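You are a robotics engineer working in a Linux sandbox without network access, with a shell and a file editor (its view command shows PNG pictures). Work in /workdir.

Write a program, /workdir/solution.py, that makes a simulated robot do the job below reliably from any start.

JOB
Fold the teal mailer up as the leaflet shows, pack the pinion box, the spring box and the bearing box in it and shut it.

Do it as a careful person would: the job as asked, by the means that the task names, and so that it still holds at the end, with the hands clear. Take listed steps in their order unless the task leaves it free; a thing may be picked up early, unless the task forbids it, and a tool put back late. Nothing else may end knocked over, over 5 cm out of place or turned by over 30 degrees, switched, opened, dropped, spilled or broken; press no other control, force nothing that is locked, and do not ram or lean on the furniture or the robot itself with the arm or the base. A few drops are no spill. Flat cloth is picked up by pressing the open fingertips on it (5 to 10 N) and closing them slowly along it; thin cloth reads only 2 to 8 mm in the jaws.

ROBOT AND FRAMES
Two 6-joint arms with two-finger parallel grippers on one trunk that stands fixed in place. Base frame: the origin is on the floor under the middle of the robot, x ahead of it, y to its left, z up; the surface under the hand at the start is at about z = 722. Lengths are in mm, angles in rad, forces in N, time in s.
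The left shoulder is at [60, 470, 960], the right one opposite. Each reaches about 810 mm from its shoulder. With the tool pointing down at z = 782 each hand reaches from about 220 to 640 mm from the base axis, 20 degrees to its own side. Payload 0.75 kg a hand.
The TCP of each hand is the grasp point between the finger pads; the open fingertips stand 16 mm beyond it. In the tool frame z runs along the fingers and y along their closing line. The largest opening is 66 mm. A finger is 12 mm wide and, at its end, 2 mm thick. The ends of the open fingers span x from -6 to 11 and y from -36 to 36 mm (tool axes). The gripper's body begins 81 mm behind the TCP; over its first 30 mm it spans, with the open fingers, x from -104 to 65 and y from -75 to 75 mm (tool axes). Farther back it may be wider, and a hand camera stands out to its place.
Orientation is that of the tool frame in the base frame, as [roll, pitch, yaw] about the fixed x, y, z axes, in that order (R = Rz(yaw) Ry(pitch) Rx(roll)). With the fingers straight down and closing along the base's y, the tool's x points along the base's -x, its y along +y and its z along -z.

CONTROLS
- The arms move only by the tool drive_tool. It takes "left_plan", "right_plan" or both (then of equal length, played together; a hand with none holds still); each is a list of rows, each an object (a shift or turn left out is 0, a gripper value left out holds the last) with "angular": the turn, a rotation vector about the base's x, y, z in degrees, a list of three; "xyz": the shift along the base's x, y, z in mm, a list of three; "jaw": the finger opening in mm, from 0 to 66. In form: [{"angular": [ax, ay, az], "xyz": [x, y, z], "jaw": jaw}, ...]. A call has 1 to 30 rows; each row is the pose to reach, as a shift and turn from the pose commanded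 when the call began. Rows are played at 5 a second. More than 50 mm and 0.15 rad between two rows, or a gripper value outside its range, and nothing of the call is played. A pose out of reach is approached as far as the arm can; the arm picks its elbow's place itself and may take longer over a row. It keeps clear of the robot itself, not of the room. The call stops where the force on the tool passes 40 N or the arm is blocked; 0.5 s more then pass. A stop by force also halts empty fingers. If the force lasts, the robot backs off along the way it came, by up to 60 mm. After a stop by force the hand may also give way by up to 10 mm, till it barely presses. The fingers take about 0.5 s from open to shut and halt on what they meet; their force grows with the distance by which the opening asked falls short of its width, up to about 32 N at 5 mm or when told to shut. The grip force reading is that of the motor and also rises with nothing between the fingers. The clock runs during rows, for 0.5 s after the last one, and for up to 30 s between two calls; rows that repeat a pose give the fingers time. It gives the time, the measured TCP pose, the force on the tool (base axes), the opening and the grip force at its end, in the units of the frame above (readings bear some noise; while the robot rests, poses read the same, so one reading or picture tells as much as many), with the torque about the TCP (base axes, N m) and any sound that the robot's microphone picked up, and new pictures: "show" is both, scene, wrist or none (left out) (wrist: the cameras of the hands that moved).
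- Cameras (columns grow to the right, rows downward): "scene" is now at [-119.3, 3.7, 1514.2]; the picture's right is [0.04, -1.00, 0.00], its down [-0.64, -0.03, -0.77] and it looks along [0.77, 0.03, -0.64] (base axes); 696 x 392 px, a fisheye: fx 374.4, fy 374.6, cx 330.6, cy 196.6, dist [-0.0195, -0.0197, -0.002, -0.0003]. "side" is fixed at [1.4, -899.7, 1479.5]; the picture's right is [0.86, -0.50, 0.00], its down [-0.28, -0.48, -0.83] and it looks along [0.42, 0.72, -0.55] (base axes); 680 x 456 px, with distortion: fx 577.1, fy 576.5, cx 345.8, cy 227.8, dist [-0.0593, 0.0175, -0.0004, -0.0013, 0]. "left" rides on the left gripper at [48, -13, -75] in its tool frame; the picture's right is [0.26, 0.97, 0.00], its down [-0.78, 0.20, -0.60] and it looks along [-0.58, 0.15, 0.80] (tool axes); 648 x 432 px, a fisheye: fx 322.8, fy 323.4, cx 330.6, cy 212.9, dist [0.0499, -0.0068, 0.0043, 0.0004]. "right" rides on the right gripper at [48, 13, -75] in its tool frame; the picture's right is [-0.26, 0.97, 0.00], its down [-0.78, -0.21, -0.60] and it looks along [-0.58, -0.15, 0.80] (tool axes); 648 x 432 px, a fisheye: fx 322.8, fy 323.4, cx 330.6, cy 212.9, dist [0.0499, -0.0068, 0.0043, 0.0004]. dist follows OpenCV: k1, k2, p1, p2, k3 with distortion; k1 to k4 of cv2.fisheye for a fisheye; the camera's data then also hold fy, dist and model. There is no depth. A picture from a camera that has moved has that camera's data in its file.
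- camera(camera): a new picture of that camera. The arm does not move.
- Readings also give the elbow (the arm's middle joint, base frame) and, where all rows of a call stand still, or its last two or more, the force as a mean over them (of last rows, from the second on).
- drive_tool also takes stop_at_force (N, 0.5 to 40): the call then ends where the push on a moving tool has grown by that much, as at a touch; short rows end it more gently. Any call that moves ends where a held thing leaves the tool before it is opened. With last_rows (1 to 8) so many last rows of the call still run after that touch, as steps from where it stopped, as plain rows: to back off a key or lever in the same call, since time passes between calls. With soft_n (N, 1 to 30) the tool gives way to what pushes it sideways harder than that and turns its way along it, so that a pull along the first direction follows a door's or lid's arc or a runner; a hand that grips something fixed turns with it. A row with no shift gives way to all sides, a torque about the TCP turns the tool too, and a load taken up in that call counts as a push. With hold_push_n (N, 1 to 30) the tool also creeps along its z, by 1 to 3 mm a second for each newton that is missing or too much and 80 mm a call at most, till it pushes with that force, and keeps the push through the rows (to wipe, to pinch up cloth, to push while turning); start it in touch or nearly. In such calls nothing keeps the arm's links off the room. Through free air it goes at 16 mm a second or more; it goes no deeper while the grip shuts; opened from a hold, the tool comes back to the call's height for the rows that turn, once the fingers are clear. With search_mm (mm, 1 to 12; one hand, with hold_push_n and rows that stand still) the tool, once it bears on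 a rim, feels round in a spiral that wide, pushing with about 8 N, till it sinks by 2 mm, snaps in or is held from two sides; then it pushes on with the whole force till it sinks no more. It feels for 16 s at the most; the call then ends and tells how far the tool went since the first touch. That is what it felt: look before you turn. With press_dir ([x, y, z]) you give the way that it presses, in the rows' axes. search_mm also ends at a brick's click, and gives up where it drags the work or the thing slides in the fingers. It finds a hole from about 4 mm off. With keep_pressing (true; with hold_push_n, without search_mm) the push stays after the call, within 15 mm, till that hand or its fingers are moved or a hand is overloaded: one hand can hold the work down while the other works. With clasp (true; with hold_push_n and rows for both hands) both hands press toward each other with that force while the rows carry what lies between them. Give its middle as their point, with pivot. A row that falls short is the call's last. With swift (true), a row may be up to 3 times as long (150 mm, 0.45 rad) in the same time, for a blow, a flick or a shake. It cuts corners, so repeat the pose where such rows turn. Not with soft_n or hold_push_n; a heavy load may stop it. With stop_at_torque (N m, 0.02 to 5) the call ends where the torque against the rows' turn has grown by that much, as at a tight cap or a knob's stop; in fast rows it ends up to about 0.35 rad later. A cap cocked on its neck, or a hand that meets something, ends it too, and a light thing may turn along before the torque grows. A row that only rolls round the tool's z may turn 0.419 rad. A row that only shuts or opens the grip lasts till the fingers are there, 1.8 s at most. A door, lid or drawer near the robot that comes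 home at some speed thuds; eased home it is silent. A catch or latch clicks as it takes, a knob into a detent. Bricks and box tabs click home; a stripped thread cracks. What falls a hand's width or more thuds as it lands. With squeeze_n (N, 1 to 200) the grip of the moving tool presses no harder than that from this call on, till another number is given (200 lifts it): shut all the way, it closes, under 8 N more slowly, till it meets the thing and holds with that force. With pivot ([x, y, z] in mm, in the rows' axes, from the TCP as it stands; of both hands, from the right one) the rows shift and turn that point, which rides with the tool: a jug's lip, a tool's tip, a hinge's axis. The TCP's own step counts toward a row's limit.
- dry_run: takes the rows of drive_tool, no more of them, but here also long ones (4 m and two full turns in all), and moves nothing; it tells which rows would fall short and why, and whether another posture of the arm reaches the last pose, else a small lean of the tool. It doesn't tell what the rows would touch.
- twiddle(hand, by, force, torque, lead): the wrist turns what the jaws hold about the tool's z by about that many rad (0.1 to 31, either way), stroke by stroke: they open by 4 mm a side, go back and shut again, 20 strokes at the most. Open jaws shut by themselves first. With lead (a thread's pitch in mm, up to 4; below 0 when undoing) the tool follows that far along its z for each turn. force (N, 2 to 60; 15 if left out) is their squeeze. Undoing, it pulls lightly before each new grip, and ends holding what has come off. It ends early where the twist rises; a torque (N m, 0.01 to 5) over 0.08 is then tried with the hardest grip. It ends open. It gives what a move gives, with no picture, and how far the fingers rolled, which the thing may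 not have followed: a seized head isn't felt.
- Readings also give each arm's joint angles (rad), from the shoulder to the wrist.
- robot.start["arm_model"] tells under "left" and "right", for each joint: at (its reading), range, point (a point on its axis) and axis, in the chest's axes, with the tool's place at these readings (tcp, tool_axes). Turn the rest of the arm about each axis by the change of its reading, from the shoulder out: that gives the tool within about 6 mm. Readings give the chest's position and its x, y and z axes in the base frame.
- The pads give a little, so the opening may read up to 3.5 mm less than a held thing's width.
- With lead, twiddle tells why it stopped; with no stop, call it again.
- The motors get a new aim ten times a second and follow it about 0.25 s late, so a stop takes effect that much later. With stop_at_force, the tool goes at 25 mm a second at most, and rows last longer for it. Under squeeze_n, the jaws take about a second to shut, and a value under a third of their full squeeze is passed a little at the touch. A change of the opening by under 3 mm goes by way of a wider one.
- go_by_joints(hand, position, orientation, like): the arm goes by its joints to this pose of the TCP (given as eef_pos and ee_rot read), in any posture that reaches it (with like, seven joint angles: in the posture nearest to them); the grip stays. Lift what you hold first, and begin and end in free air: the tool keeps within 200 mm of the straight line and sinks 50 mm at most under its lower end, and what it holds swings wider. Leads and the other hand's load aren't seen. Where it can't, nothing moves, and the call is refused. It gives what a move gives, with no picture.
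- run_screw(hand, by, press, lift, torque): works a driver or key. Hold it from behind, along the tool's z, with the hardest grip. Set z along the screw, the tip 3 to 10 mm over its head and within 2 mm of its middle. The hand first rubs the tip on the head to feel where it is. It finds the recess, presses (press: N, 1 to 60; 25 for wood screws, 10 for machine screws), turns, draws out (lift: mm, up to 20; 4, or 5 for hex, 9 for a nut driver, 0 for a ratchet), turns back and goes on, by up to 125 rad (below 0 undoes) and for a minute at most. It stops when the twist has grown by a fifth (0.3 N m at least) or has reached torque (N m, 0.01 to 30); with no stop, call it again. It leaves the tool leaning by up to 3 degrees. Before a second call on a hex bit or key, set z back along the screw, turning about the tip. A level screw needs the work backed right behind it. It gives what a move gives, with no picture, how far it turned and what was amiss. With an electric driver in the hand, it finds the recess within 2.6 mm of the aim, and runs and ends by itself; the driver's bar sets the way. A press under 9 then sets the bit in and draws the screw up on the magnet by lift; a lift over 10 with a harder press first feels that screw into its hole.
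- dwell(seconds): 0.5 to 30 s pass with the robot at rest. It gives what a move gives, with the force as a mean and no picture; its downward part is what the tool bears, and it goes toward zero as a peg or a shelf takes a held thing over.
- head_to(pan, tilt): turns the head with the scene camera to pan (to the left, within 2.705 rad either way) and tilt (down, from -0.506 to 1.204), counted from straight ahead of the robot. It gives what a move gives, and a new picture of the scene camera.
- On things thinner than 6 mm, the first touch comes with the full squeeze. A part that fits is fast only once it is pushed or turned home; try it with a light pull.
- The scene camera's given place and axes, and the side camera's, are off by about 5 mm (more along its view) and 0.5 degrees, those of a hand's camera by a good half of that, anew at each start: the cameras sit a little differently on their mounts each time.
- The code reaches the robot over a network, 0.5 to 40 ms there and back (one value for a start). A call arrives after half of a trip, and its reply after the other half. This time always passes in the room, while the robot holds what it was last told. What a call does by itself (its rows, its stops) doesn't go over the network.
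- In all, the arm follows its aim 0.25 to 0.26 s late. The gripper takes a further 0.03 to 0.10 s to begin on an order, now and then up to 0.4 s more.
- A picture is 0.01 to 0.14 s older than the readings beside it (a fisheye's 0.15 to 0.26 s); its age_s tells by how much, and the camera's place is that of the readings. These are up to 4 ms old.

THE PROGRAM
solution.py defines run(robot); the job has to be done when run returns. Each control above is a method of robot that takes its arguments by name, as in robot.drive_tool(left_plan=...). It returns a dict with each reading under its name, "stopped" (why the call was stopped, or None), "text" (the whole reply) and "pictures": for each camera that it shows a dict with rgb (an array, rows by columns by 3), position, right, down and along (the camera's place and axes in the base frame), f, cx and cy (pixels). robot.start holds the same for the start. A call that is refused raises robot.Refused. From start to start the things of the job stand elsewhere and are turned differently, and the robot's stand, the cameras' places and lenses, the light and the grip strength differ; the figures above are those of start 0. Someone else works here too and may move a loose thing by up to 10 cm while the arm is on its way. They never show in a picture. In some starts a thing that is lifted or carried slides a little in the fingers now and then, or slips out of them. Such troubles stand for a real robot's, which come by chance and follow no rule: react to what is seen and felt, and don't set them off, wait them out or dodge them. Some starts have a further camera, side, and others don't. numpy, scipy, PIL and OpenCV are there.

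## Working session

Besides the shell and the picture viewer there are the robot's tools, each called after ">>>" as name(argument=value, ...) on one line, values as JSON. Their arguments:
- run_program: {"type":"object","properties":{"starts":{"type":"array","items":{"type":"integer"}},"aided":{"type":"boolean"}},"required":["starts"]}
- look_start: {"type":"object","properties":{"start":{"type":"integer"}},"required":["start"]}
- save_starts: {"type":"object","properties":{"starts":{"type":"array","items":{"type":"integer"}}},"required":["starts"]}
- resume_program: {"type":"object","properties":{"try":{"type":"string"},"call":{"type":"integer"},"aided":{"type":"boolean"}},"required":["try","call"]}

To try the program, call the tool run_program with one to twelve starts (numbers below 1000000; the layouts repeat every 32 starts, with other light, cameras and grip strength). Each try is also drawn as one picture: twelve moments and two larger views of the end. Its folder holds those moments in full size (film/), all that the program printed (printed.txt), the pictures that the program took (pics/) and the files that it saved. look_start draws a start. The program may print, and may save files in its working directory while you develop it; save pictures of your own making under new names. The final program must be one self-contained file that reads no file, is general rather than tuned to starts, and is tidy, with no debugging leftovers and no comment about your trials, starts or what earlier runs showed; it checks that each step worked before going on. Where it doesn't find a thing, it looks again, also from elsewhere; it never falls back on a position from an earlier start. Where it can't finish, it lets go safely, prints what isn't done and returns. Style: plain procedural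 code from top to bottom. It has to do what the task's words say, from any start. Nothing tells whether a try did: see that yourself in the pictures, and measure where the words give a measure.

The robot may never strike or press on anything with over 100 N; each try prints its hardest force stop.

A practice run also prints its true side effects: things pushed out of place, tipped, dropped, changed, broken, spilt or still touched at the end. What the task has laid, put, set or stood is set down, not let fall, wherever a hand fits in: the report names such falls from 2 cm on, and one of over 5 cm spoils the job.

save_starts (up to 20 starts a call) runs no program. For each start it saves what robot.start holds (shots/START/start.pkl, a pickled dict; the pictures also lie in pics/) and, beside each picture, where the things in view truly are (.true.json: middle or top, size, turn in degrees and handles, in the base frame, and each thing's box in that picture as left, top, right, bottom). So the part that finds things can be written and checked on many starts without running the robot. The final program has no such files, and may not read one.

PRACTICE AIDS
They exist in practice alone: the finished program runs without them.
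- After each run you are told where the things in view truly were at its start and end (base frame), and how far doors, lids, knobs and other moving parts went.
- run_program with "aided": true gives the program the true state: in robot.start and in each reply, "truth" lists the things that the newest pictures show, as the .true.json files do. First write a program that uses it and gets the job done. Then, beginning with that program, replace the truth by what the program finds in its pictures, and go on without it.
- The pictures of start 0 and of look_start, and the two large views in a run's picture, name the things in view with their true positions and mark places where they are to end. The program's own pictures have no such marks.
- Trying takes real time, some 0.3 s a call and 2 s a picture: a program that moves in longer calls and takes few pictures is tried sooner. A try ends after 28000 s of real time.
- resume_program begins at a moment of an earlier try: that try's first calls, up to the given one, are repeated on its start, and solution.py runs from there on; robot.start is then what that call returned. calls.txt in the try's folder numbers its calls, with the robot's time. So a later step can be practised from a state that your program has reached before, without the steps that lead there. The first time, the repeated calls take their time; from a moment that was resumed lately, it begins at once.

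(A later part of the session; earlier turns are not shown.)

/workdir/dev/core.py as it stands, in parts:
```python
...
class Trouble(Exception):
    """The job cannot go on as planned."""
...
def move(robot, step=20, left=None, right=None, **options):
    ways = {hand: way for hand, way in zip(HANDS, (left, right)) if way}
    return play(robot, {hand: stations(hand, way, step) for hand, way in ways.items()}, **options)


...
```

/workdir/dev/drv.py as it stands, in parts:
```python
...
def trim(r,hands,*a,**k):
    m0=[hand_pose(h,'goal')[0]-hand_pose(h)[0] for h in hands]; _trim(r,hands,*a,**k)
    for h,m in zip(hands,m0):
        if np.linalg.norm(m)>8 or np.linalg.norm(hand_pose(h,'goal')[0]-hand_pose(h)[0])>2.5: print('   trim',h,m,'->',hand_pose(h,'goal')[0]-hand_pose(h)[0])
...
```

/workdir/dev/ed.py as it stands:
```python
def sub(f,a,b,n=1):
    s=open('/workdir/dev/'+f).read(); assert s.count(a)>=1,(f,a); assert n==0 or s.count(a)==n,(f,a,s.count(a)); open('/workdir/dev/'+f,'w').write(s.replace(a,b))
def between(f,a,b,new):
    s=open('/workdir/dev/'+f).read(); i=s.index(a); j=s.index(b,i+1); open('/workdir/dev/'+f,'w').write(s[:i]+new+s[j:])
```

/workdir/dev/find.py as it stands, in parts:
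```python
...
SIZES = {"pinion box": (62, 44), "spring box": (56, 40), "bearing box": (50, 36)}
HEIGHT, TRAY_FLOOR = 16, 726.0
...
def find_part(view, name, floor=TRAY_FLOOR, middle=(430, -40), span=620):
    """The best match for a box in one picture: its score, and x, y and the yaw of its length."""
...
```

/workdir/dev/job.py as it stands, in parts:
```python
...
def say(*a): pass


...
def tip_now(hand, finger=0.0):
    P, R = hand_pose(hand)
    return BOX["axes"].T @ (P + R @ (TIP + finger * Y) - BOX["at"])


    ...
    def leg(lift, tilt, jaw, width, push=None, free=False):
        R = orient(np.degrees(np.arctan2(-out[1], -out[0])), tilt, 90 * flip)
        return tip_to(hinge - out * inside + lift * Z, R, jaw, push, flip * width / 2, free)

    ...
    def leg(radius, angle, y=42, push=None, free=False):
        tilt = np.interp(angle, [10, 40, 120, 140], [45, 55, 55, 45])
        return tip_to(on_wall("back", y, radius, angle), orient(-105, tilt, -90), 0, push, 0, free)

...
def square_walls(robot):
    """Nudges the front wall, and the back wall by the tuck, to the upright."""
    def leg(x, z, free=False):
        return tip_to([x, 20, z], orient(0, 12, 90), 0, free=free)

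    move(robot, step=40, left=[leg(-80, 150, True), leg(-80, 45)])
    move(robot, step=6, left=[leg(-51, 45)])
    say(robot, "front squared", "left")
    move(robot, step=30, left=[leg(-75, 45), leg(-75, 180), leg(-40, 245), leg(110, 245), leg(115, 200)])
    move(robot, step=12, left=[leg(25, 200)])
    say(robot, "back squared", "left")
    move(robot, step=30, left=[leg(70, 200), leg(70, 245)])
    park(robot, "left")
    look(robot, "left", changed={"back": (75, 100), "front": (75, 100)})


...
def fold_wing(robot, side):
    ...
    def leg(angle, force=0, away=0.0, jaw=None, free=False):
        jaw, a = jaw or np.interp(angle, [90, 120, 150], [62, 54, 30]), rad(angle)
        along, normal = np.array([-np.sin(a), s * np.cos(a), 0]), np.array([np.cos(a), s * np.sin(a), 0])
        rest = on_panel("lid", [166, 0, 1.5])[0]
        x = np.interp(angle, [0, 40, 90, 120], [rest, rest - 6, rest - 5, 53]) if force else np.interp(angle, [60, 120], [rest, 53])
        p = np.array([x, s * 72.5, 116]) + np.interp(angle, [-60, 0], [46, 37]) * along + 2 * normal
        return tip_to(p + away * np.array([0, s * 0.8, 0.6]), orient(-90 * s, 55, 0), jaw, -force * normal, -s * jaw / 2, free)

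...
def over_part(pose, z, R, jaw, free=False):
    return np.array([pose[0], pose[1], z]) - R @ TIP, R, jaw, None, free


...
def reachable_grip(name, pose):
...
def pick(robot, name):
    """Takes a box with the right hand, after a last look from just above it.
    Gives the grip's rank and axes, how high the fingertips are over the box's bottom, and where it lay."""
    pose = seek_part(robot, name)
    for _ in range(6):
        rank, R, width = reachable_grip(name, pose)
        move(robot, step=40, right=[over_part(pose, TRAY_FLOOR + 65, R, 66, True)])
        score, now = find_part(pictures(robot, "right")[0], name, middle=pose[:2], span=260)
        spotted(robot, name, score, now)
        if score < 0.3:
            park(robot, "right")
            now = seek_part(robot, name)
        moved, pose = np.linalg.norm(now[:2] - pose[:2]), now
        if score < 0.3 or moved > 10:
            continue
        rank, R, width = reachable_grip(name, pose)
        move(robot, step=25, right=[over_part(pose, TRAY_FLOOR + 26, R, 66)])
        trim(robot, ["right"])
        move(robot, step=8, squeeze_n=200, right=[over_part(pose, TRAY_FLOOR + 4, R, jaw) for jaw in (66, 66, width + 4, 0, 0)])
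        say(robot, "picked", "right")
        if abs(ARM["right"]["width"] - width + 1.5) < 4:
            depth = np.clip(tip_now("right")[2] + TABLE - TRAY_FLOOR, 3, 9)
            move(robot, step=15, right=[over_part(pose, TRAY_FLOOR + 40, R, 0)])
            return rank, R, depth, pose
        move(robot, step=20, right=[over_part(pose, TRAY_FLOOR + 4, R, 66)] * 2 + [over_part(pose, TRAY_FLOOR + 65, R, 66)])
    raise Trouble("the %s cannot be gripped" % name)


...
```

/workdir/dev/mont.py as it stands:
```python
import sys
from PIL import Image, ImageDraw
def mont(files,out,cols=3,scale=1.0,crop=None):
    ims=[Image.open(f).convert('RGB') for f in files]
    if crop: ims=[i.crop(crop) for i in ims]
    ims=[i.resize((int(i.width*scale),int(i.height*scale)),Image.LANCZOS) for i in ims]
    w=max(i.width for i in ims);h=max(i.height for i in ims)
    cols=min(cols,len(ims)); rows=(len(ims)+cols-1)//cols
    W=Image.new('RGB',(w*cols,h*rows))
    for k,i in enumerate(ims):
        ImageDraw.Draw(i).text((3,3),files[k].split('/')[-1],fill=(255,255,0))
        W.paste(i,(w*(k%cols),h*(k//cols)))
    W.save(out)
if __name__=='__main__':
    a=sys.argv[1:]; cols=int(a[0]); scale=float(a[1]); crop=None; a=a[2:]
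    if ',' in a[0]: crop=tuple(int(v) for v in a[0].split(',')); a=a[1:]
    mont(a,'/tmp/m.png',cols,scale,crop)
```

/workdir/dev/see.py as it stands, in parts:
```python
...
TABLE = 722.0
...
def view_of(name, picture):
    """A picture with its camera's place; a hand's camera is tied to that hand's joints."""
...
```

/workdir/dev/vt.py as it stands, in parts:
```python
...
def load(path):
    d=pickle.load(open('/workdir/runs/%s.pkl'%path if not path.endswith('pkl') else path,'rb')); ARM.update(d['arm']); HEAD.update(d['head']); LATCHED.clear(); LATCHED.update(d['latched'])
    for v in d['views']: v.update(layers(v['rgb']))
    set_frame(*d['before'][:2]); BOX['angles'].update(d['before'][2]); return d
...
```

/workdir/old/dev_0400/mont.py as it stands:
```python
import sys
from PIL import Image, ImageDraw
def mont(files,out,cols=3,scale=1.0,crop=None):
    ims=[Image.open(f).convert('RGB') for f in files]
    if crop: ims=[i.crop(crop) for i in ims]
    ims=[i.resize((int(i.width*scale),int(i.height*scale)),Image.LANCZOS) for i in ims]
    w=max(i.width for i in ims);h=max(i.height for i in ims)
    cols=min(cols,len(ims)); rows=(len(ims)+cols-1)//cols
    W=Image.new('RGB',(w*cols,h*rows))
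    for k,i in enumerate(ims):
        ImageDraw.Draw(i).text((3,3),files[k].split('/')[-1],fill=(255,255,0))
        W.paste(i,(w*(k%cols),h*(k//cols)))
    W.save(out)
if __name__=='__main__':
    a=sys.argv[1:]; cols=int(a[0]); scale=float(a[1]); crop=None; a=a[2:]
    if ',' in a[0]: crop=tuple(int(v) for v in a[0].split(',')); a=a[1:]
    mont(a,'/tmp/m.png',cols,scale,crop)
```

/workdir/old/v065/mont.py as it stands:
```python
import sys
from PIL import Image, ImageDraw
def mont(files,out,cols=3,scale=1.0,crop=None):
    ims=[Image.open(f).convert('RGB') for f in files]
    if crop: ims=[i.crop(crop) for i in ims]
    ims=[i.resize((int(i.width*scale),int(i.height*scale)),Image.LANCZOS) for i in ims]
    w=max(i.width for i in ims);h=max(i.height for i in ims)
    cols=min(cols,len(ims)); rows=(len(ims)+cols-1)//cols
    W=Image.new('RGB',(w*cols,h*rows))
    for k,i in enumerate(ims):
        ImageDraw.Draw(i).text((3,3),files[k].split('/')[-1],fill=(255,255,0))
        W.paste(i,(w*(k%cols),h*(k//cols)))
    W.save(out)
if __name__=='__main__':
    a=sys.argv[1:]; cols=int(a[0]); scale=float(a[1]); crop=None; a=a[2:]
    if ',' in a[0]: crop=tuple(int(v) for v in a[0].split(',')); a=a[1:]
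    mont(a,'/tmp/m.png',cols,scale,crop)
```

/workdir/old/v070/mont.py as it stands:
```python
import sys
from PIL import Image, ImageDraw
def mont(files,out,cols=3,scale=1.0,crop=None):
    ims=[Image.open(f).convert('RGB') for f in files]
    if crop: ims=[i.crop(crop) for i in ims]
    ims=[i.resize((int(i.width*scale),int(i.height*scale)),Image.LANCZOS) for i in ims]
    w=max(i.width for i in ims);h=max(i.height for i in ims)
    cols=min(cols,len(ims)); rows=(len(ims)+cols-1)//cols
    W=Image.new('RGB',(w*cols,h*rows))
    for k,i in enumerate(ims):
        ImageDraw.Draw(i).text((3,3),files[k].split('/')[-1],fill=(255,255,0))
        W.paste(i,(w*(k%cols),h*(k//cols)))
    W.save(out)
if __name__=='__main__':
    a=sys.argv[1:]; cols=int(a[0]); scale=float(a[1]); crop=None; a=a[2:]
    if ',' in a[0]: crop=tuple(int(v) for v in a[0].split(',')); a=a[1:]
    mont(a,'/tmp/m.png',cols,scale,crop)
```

>>> resume_program(try="070_start1", call=516, aided=true)

```text
start 1: the program ran to its end; ended at 902 s after 28 calls; force stops 0; side effects: mailer right roll is still touched; mailer left dust is still touched; picture: runs/073_start1/film.png
truly, at the start (base frame, mm): teal mailer middle [402.0, 169.0, 723.0], turned -138.0 degrees; pinion box middle [334.0, -127.0, 734.0], turned -95.0 degrees; teal mailer inside top [404.0, 166.0, 725.0], turned -138.0 degrees; spring box middle [413.0, -134.0, 734.0], turned -95.0 degrees; bearing box middle [491.0, -140.0, 734.0], turned -95.0 degrees; order tray middle [413.0, -134.0, 728.0], turned -95.0 degrees; teal mailer right front ear middle [272.0, 160.0, 723.0], turned to -0.0 degrees (shut 90.0, open 0.0); teal mailer right outer wall middle [317.0, 93.0, 723.0], turned to -0.0 degrees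 (shut 90.0, open 0.0); teal mailer front wall middle [347.0, 230.0, 723.0], turned to 0.0 degrees (shut 90.0, open 0.0); teal mailer right wall top middle [292.0, 70.0, 723.0], turned to -0.0 degrees (shut 90.0, open 0.0); teal mailer right lid wing middle [441.0, -14.0, 723.0], turned to 0.0 degrees (shut 90.0, open 0.0); green club t-shirt middle [317.0, -344.0, 748.0], its own corners (two of the hem, then the upper outer ends) [[423.0, -395.0, 724.0], [329.0, -300.0, 724.0], [326.0, -331.0, 728.0], [361.0, -433.0, 723.0]], the middle of its top edge [251.0, -328.0, 726.0], 22% lying open; teal mailer right inner wall middle [268.0, 48.0, 723.0], turned to -0.0 degrees (shut 90.0, open 0.0); teal mailer right back ear middle [380.0, 41.0, 723.0], turned to 0.0 degrees (shut 90.0, open 0.0); teal mailer back wall middle [457.0, 108.0, 723.0], turned to -0.0 degrees (shut 90.0, open 0.0); teal mailer left front ear middle [424.0, 298.0, 723.0], turned to -0.0 degrees (shut 90.0, open 0.0)
truly, at the end (base frame, mm): teal mailer middle [390.0, 95.0, 724.0], turned -89.0 degrees; teal mailer inside top [394.0, 95.0, 725.0], turned -89.0 degrees; spring box middle [393.0, 95.0, 749.0], turned -179.0 degrees; bearing box middle [395.0, 96.0, 765.0], turned -179.0 degrees; teal mailer right wall top middle [392.0, 16.0, 784.0], turned to 94.2 degrees (shut 90.0, open 0.0); teal mailer right outer wall middle [392.0, 12.0, 754.0], turned to 90.4 degrees (shut 90.0, open 0.0); teal mailer left lid wing middle [418.0, 188.0, 831.0], turned to 19.8 degrees (shut 90.0, open 0.0); teal mailer right lid wing middle [407.0, 25.0, 827.0], turned to 94.2 degrees (shut 90.0, open 0.0); teal mailer lid middle [427.0, 95.0, 833.0], turned to 14.1 degrees (shut 90.0, open 0.0); teal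 mailer left wall top middle [389.0, 175.0, 785.0], turned to 94.4 degrees (shut 90.0, open 0.0); teal mailer tuck flap middle [406.0, 95.0, 907.0], turned to 0.9 degrees (shut 90.0, open 0.0); teal mailer front wall middle [338.0, 94.0, 754.0], turned to 89.3 degrees (shut 90.0, open 0.0); teal mailer left inner wall middle [389.0, 171.0, 755.0], turned to 84.9 degrees (shut 90.0, open 0.0); teal mailer left outer wall middle [389.0, 179.0, 755.0], turned to 89.6 degrees (shut 90.0, open 0.0); teal mailer back wall middle [441.0, 96.0, 755.0], turned to 91.3 degrees (shut 90.0, open 0.0); teal mailer left front ear middle [360.0, 175.0, 754.0], turned to 89.4 degrees (shut 90.0, open 0.0)
truly, parts that move: teal mailer right front ear turns from 90 (shut) to 0 (open) degrees: -0 at the start, -75 to 151.9 on the way, 90.1 at the end; teal mailer right outer wall turns from 90 (shut) to 0 (open) degrees: -0 at the start, -0.2 to 90.4 on the way, 90.4 at the end; teal mailer front wall turns from 90 (shut) to 0 (open) degrees: 0 at the start, 0 to 160.3 on the way, 89.3 at the end; teal mailer right wall top turns from 90 (shut) to 0 (open) degrees: -0 at the start, -0.3 to 98.2 on the way, 94.2 at the end; teal mailer right lid wing turns from 90 (shut) to 0 (open) degrees: 0 at the start, -22.8 to 157.9 on the way, 94.2 at the end; teal mailer right inner wall turns from 90 (shut) to 0 (open) degrees: -0 at the start, -0 to 109.6 on the way, 85.2 at the end; teal mailer right back ear turns from 90 (shut) to 0 (open) degrees: 0 at the start, -64.5 to 146.6 on the way, 90 at the end; teal mailer back wall turns from 90 (shut) to 0 (open) degrees: -0 at the start, -0.5 to 156.9 on the way, 91.3 at the end
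{'back': np.float64(85.1), 'lid': np.float64(-0.3), 'left wing': np.float64(-1.3)} [ 61.6   0.  115.5]
first [ 90. 106. 115.] [152. 106. 115.] [-9.  2.  4.] {'back': 85, 'LW': -1, 'lid': 0} [ 0.3  0.9 -0.5]
-30 [ 88. 108. 116.] [150. 108. 116.] [10. -3. -5.] {'back': 85, 'LW': -1, 'lid': 0} [ 0.3  0.9 -0.5]
0 [ 67. 111. 117.] [129. 112. 117.] [10. -2. -5.] {'back': 85, 'LW': 5, 'lid': 3} [ 0.3  0.9 -0.5]
30 [ 45. 110. 115.] [106. 111. 115.] [11.  1. -5.] {'back': 85, 'LW': 14, 'lid': 7} [ 1.3  0.9 -0.5]
60 [ 34. 100. 116.] [ 95. 101. 117.] [11.  1. -5.] {'back': 85, 'LW': 22, 'lid': 8} [ 1.3  0.9 -0.5]
90 [ 34.  85. 119.] [ 95.  87. 119.] [12.  3. -5.] {'back': 85, 'LW': 20, 'lid': 14} [ 1.3  0.9 -0.5]
110 [ 35.  73. 119.] [ 91.  75. 120.] [ 1.  7. -1.] {'back': 85, 'LW': 19, 'lid': 16} [ 1.3  0.9 -1.5]
130 [ 39.  63. 118.] [ 85.  64. 119.] [-5.  9.  4.] {'back': 85, 'LW': 20, 'lid': 16} [ 2.3  0.9 -1.5]
150 [ 45.  52. 116.] [ 74.  53. 116.] [-5.  7.  4.] {'back': 85, 'LW': 20, 'lid': 14} [ 2.3  0.9 -1.5]
```

```bash
cd /workdir; python3 - <<'E'
import cv2,glob,numpy as np
fs=sorted(glob.glob('runs/073_start1/pics/*_left.png'))[-9:]; fr=sorted(glob.glob('runs/073_start1/pics/*_side.png'))[-9:]
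idx=(2,3,4)
a=np.hstack([cv2.resize(cv2.imread(fs[i]),(486,324)) for i in idx])
b=np.hstack([cv2.resize(cv2.imread(fr[i])[130:274,220:436],(486,324),interpolation=cv2.INTER_CUBIC) for i in idx])
cv2.imwrite('/tmp/m.png',np.vstack([a,b]))
E
```

```text
(no output)
```

View /tmp/m.png

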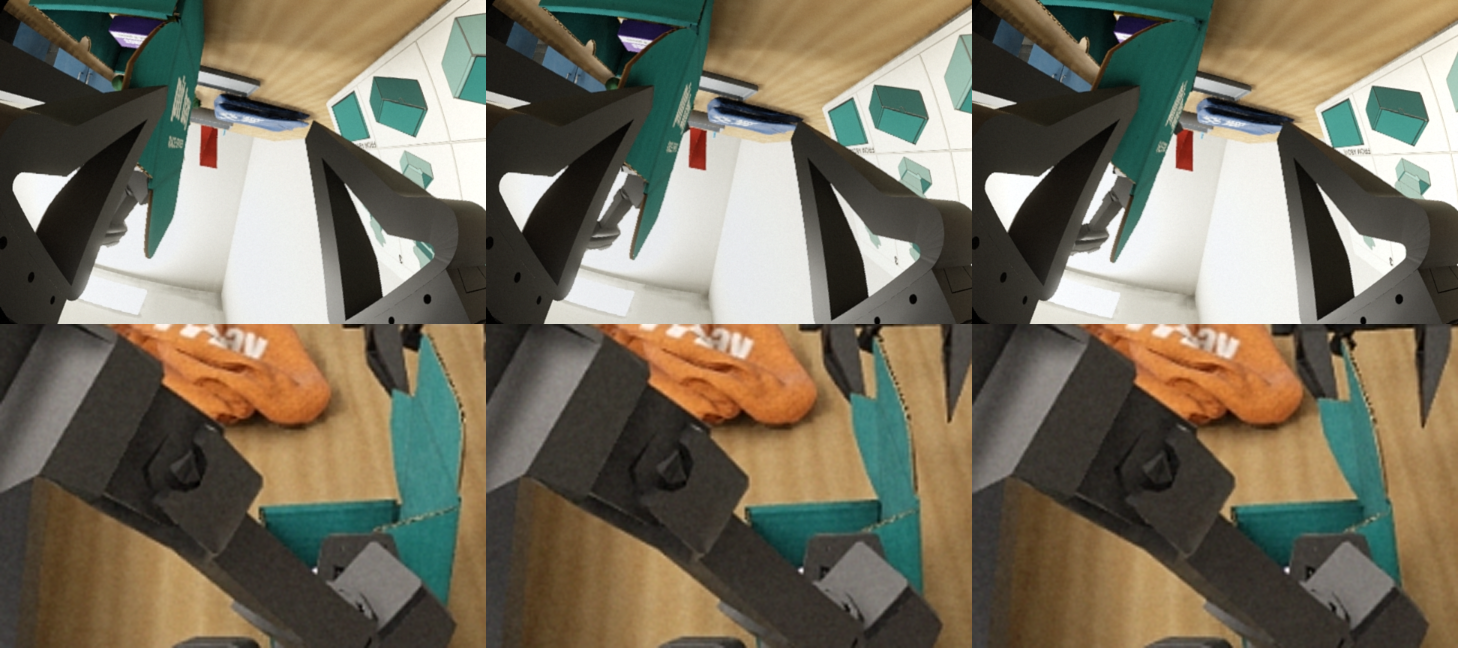

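```bash
cd /workdir; grep -n -i "camera" runs/070_start5/calls.txt | awk -F: '$1>378 && $1<412' | cut -c1-120 | head -12; ls runs/070_start5/pics/*_right.png | tail -14 | tr '\n' ' '
```

```text
379:379 673.2 s camera
380:380 673.3 s camera
382:382 674.6 s camera
385:385 681.6 s camera
388:388 683.5 s camera
399:399 699.2 s camera
403:403 707.6 s camera
404:404 707.7 s camera
406:406 709.0 s camera
409:409 715.9 s camera
runs/070_start5/pics/314_right.png runs/070_start5/pics/318_right.png runs/070_start5/pics/410_right.png runs/070_start5/pics/415_right.png runs/070_start5/pics/418_right.png runs/070_start5/pics/429_right.png runs/070_start5/pics/439_right.png runs/070_start5/pics/454_right.png runs/070_start5/pics/464_right.png runs/070_start5/pics/482_right.png runs/070_start5/pics/502_right.png runs/070_start5/pics/513_right.png runs/070_start5/pics/522_right.png runs/070_start5/pics/530_right.png 
```

```bash
cd /workdir; ls runs/070_start5/pics | awk -F_ '$1>=408 && $1<=440' | grep png | tr '\n' ' '; python3 dev/mont.py 2 0.9 runs/070_start5/pics/410_right.png runs/070_start5/pics/418_right.png runs/070_start5/pics/429_right.png runs/070_start5/pics/439_right.png; grep -A16 -E "^#### 39[0-2] " runs/070_start5/texts.txt | grep -E "####|right_eef|right_ft_f|right_grip"
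```

```text
408_scene.png 409_left.png 410_right.png 412_scene.png 415_right.png 418_right.png 429_right.png 433_scene.png 434_left.png 436_scene.png 439_right.png #### 390 drive_tool
right_eef_pos: [392.6, -143.1, 768.0]
right_ft_force: [7.9, 4.1, -5.4]
right_gripper_width: 66.1
#### 391 drive_tool
right_eef_pos: [391.6, -142.4, 769.4]
right_ft_force: [1.5, -0.4, -5.3]
right_gripper_width: 66.1
#### 392 drive_tool
right_eef_pos: [400.3, -135.6, 758.8]
right_ft_force: [-4.4, -5.4, 14.6]
right_gripper_width: 42.6
```

View /tmp/m.png

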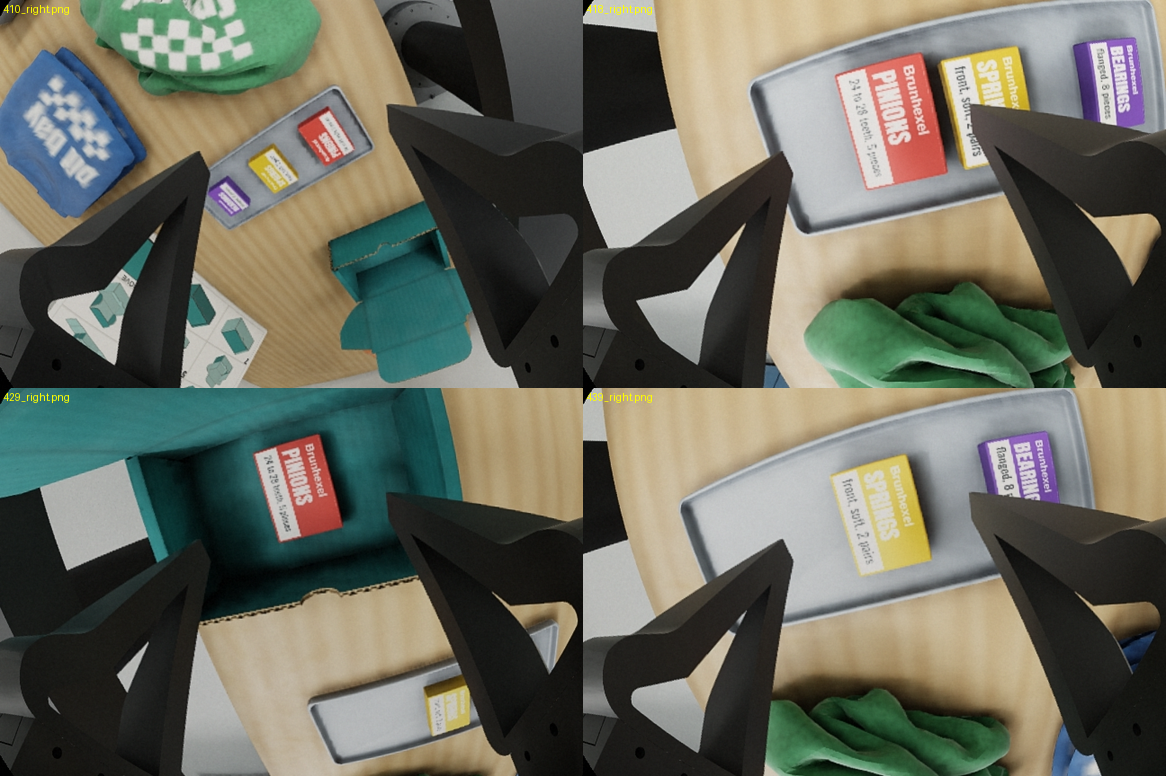

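```bash
cd /workdir; cat dev/ed.py; python3 - <<'E'
import sys; sys.path.insert(0,'dev')
from ed import *
f='dev/job.py'
sub(f,'''    move(robot, step=30, left=[leg(-75, 45), leg(-75, 180), leg(-40, 245), leg(110, 245), leg(115, 200)])
    move(robot, step=12, left=[leg(25, 200)])
    say(robot, "back squared", "left")
    move(robot, step=30, left=[leg(70, 200), leg(70, 245)])''','''    move(robot, step=30, left=[leg(-75, 45), leg(-75, 180), leg(-40, 245), leg(110, 245), leg(115, 200)])
    move(robot, step=12, left=[leg(59, 200)])
    say(robot, "back squared", "left")
    move(robot, step=30, left=[leg(90, 200), leg(90, 245)])''')
sub(f,'''"""Nudges the front wall, and the back wall by the tuck, to the upright."""''','''"""Nudges the front wall, and the back wall by the tuck, to the upright; any farther and the wing would bar the side flap."""''')
sub(f,'[rest, rest - 6, rest - 5, 53]','[rest, 44, 45, 53]')
sub(f,'''    for _ in range(6):
        rank, R, width = reachable_grip(name, pose)
        move(robot, step=40''','''    for gap in (12, 12, 12, 9, 9, 7, 7):
        rank, R, width = reachable_grip(name, pose)
        move(robot, step=40''')
between(f,'''        move(robot, step=25, right=[over_part(pose, TRAY_FLOOR + 26, R, 66)])''','''    raise Trouble("the %s cannot be gripped" % name)''','''        wide = width + gap
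        move(robot, step=25, right=[over_part(pose, TRAY_FLOOR + 26, R, wide)])
        trim(robot, ["right"])
        move(robot, step=8, squeeze_n=200, right=[over_part(pose, TRAY_FLOOR + 4, R, jaw) for jaw in (wide, wide, width + 4, 0, 0)])
        say(robot, "picked", "right")
        depth = tip_now("right")[2] + TABLE - TRAY_FLOOR
        if abs(ARM["right"]["width"] - width + 1.5) < 4 and depth < 11:
            move(robot, step=15, right=[over_part(pose, TRAY_FLOOR + 40, R, 0)])
            return rank, R, np.clip(depth, 3, 9), pose
        move(robot, step=20, right=[over_part(pose, TRAY_FLOOR + z, R, wide) for z in (depth, depth, 30, 65)])
''')
E
sed -n '/^def pick/,/^def lay_in/p' dev/job.py; grep -h picked runs/070_start*/log.txt runs/065_start*/log.txt | sed 's/.*picked \[//; s/\].*//' | awk '{print $3}' | sort -n | uniq -c | tr '\n' ';'
```

```text
def sub(f,a,b,n=1):
    s=open('/workdir/dev/'+f).read(); assert s.count(a)>=1,(f,a); assert n==0 or s.count(a)==n,(f,a,s.count(a)); open('/workdir/dev/'+f,'w').write(s.replace(a,b))
def between(f,a,b,new):
    s=open('/workdir/dev/'+f).read(); i=s.index(a); j=s.index(b,i+1); open('/workdir/dev/'+f,'w').write(s[:i]+new+s[j:])
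def pick(robot, name):
    """Takes a box with the right hand, after a last look from just above it.
    Gives the grip's rank and axes, how high the fingertips are over the box's bottom, and where it lay."""
    pose = seek_part(robot, name)
    for _ in range(6):
        rank, R, width = reachable_grip(name, pose)
        move(robot, step=40, right=[over_part(pose, TRAY_FLOOR + 65, R, 66, True)])
        score, now = find_part(pictures(robot, "right")[0], name, middle=pose[:2], span=260)
        spotted(robot, name, score, now)
        if score < 0.3:
            park(robot, "right")
            now = seek_part(robot, name)
        moved, pose = np.linalg.norm(now[:2] - pose[:2]), now
        if score < 0.3 or moved > 10:
            continue
        rank, R, width = reachable_grip(name, pose)
        move(robot, step=25, right=[over_part(pose, TRAY_FLOOR + 26, R, 66)])
        trim(robot, ["right"])
        move(robot, step=8, squeeze_n=200, right=[over_part(pose, TRAY_FLOOR + 4, R, jaw) for jaw in (66, 66, width + 4, 0, 0)])
        say(robot, "picked", "right")
        if abs(ARM["right"]["width"] - width + 1.5) < 4:
            depth = np.clip(tip_now("right")[2] + TABLE - TRAY_FLOOR, 3, 9)
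            move(robot, step=15, right=[over_part(pose, TRAY_FLOOR + 40, R, 0)])
            return rank, R, depth, pose
        move(robot, step=20, right=[over_part(pose, TRAY_FLOOR + 4, R, 66)] * 2 + [over_part(pose, TRAY_FLOOR + 65, R, 66)])
    raise Trouble("the %s cannot be gripped" % name)


def lay_in(robot, name, R, depth, floor):
     11 7;     14 8;     13 9;      6 10;      1 11;      2 12;      1 14;      1 15;      1 20;Traceback (most recent call last):
  File "<stdin>", line 4, in <module>
  File "/workdir/dev/ed.py", line 2, in sub
    s=open('/workdir/dev/'+f).read(); assert s.count(a)>=1,(f,a); assert n==0 or s.count(a)==n,(f,a,s.count(a)); open('/workdir/dev/'+f,'w').write(s.replace(a,b))
      ~~~~^^^^^^^^^^^^^^^^^^^
FileNotFoundError: [Errno 2] No such file or directory: '/workdir/dev/dev/job.py'
```

```bash
cd /workdir; python3 - <<'E'
import sys; sys.path.insert(0,'dev')
from ed import *
f='job.py'
sub(f,'''    move(robot, step=12, left=[leg(25, 200)])
    say(robot, "back squared", "left")
    move(robot, step=30, left=[leg(70, 200), leg(70, 245)])''','''    move(robot, step=12, left=[leg(59, 200)])
    say(robot, "back squared", "left")
    move(robot, step=30, left=[leg(90, 200), leg(90, 245)])''')
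sub(f,'''"""Nudges the front wall, and the back wall by the tuck, to the upright."""''','''"""Nudges the front wall, and the back wall by the tuck, to the upright; any farther and the wing would bar the side flap."""''')
sub(f,'[rest, rest - 6, rest - 5, 53]','[rest, 44, 45, 53]')
sub(f,'''    for _ in range(6):
        rank, R, width = reachable_grip(name, pose)
        move(robot, step=40''','''    for gap in (12, 12, 12, 9, 9, 7, 7):
        rank, R, width = reachable_grip(name, pose)
        move(robot, step=40''')
between(f,'''        move(robot, step=25, right=[over_part(pose, TRAY_FLOOR + 26, R, 66)])''','''    raise Trouble("the %s cannot be gripped" % name)''','''        wide = width + gap
        move(robot, step=25, right=[over_part(pose, TRAY_FLOOR + 26, R, wide)])
        trim(robot, ["right"])
        move(robot, step=8, squeeze_n=200, right=[over_part(pose, TRAY_FLOOR + 4, R, jaw) for jaw in (wide, wide, width + 4, 0, 0)])
        say(robot, "picked", "right")
        depth = tip_now("right")[2] + TABLE - TRAY_FLOOR
        if abs(ARM["right"]["width"] - width + 1.5) < 4 and depth < 13:
            move(robot, step=15, right=[over_part(pose, TRAY_FLOOR + 40, R, 0)])
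            return rank, R, max(depth, 3), pose
        move(robot, step=20, right=[over_part(pose, TRAY_FLOOR + z, R, wide) for z in (depth, depth, depth, 30, 65)])
''')
E
grep -B1 -A1 -E "picked .* 1[2-5]\]" runs/070_start*/log.txt runs/065_start*/log.txt | cut -c1-150
```

```text
runs/070_start5/log.txt-  388 spotted pinion box 0.57 [ 391.8 -135.   -87.2] ([389.0, -133.0, 734.0], -86.0, 0)
runs/070_start5/log.txt:   392 picked [-211  -39   20] F [-5  4 15] j43  box(0,-1,-0)
runs/070_start5/log.txt-   395 set [ 6 -1 19] F [-14   9   6] j43  box(1,-1,-0)
--
runs/065_start14/log.txt-  375 spotted pinion box 0.56 [ 497.  -172.6   91.2] ([491.0, -178.0, 734.0], 92.0, 0)
runs/065_start14/log.txt:   379 picked [-254 -139   12] F [-5  9  4] j43  box(1,-1,0)
runs/065_start14/log.txt-   383 set [ 5 -1 10] F [-13   9   6] j43  box(2,-1,0)
--
runs/065_start24/log.txt-  396 spotted pinion box 0.50 [274.4 -81.  -84.8] ([271.0, -82.0, 734.0], -85.0, 0)
runs/065_start24/log.txt:   403 picked [-157   82   12] F [-3  3  4] j43  box(1,1,1)
runs/065_start24/log.txt-   trim right [-6.  -4.  -6.5] -> [ 0.6 -0.6  0.5]
--
runs/065_start29/log.txt-   trim right [-0.3  2.7 -1.9] -> [-1.3 -1.4 -3.6]
runs/065_start29/log.txt:   428 picked [-129 -197   15] F [-12  12   3] j49  box(-0,-1,-0)
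runs/065_start29/log.txt-  439 spotted bearing box 0.61 [471.2 -62.6 -76.2] ([470.0, -65.0, 734.0], -76.0, 0)
--
runs/065_start3/log.txt-  418 spotted spring box 0.48 [ 441.4 -167.6  -90. ] ([436.0, -169.0, 734.0], -90.0, 0)
runs/065_start3/log.txt:   425 picked [-247  -81   14] F [-5  7  4] j38  box(1,-1,-0)
runs/065_start3/log.txt-   trim right [ 0.2 -3.8 -5.2] -> [-2.1 -1.7 -1.9]
```

```bash
cd /workdir; grep -h "look sl.* lid=.*tuck=" runs/070_start*/log.txt runs/065_start*/log.txt | grep -E "lid=[89]" | sed 's/.* s0/s0/' | cut -c1-90; cat runs/070_start5/pics/429_right.json | head -c 600; cat > /tmp/fp.py <<'E'
import sys,json,glob,re; sys.path.insert(0,'/workdir/dev')
from find import *
from PIL import Image
for d in sorted(glob.glob('/workdir/runs/070_start*'))[:10]:
    out=[]
    for f in sorted(glob.glob(d+'/pics/*_right.png')):
        j=json.load(open(f[:-4]+'.json')); p=np.array(j['position'])
        if abs(p[0]-362)<25 and p[1]>-10 and 880<p[2]<930:
            j['rgb']=np.array(Image.open(f).convert('RGB')); v=view_of('scene',j)
            k=len(out)
            if k>2: break
            out.append(' '.join('%.2f'%find_part(v,n,TABLE+3+16*min(i,k+1),(361,83),120)[0] for i,n in enumerate(SIZES)))
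    print(d[-7:],' | '.join(out))
E
python3 /tmp/fp.py
```

```text
s0.74 err [ 0.7 -0.5 -0.3] lid=87/91 tuck=95/88 | 
s0.79 err [ 0.8 -0.5  0.5] lid=87/91 tuck=95/88 | 
s0.73 err [-0.6  2.9  1.4] lid=87/92 tuck=95/87 | 
s0.64 err [0.6 0.1 0.4] lid=88/92 tuck=95/88 | 
s0.76 err [0.6 0.8 0.3] lid=86/92 tuck=95/88 | 
s0.75 err [2.4 2.5 0.2] lid=87/90 tuck=95/89 | 
s0.77 err [-0.7  2.5  0.5] lid=87/92 tuck=95/88 | 
s0.75 err [-0.7  2.4  0.9] lid=88/92 tuck=95/87 | 
s0.73 err [-2.2  1.3  0.5] lid=88/91 tuck=82/88 | back=91
s0.78 err [-1.5  2.5  0.3] lid=88/92 tuck=95/88 | 
s0.78 err [-0.5  3.   0.4] lid=87/88 tuck=82/91 | 
s0.45 err [2.8 1.6 0.2] back=103/55 lid=3/84 tuck=3/-3 LBE=-25/24 RBE=-12/nan RW=-11/-10 |
s0.76 err [-1.2  2.7 -0. ] lid=88/90 tuck=95/90 | 
s0.76 err [ 0.9  3.1 -0.5] lid=88/91 tuck=81/88 | 
s0.77 err [0.2 1.9 0. ] lid=86/91 tuck=95/88 | 
s0.78 err [-1.2  0.7  0.9] lid=87/91 tuck=83/88 | 
s0.77 err [-2.   2.9  1.2] lid=87/92 tuck=95/88 | 
{"position": [376.7, 86.8, 934.8], "right": [0.9581, -0.254, -0.1325], "down": [-0.2018, -0.9265, 0.3176], "along": [-0.2033, -0.2775, -0.9389], "f": 322.8, "cx": 330.6, "cy": 212.9, "fy": 323.4, "dist": [0.0499, -0.0068, 0.0043, 0.0004], "model": "fisheye", "age_s": 0.241}_start1 0.00 0.04 0.00
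start10 0.90 0.10 0.00 | 0.22 0.94 0.00 | 0.06 0.34 1.00
start11 0.00 0.06 0.00 | 0.00 0.26 0.00 | 0.08 0.85 0.00
start13 0.00 0.08 0.00 | 0.00 0.23 0.00
_start2 0.00 0.04 0.00 | 0.00 0.23 0.00
start20 0.00 0.17 0.01 | 0.00 0.24 0.01 | 0.00 0.88 0.01
_start4 
_start5 0.00 0.05 0.00 | 0.00 0.19 0.01
_start6 0.00 0.09 0.00 | 0.01 0.23 0.01 | 0.19 0.23 0.95
_start8 0.00 0.03 0.00 | 0.00 0.17 0.02
```

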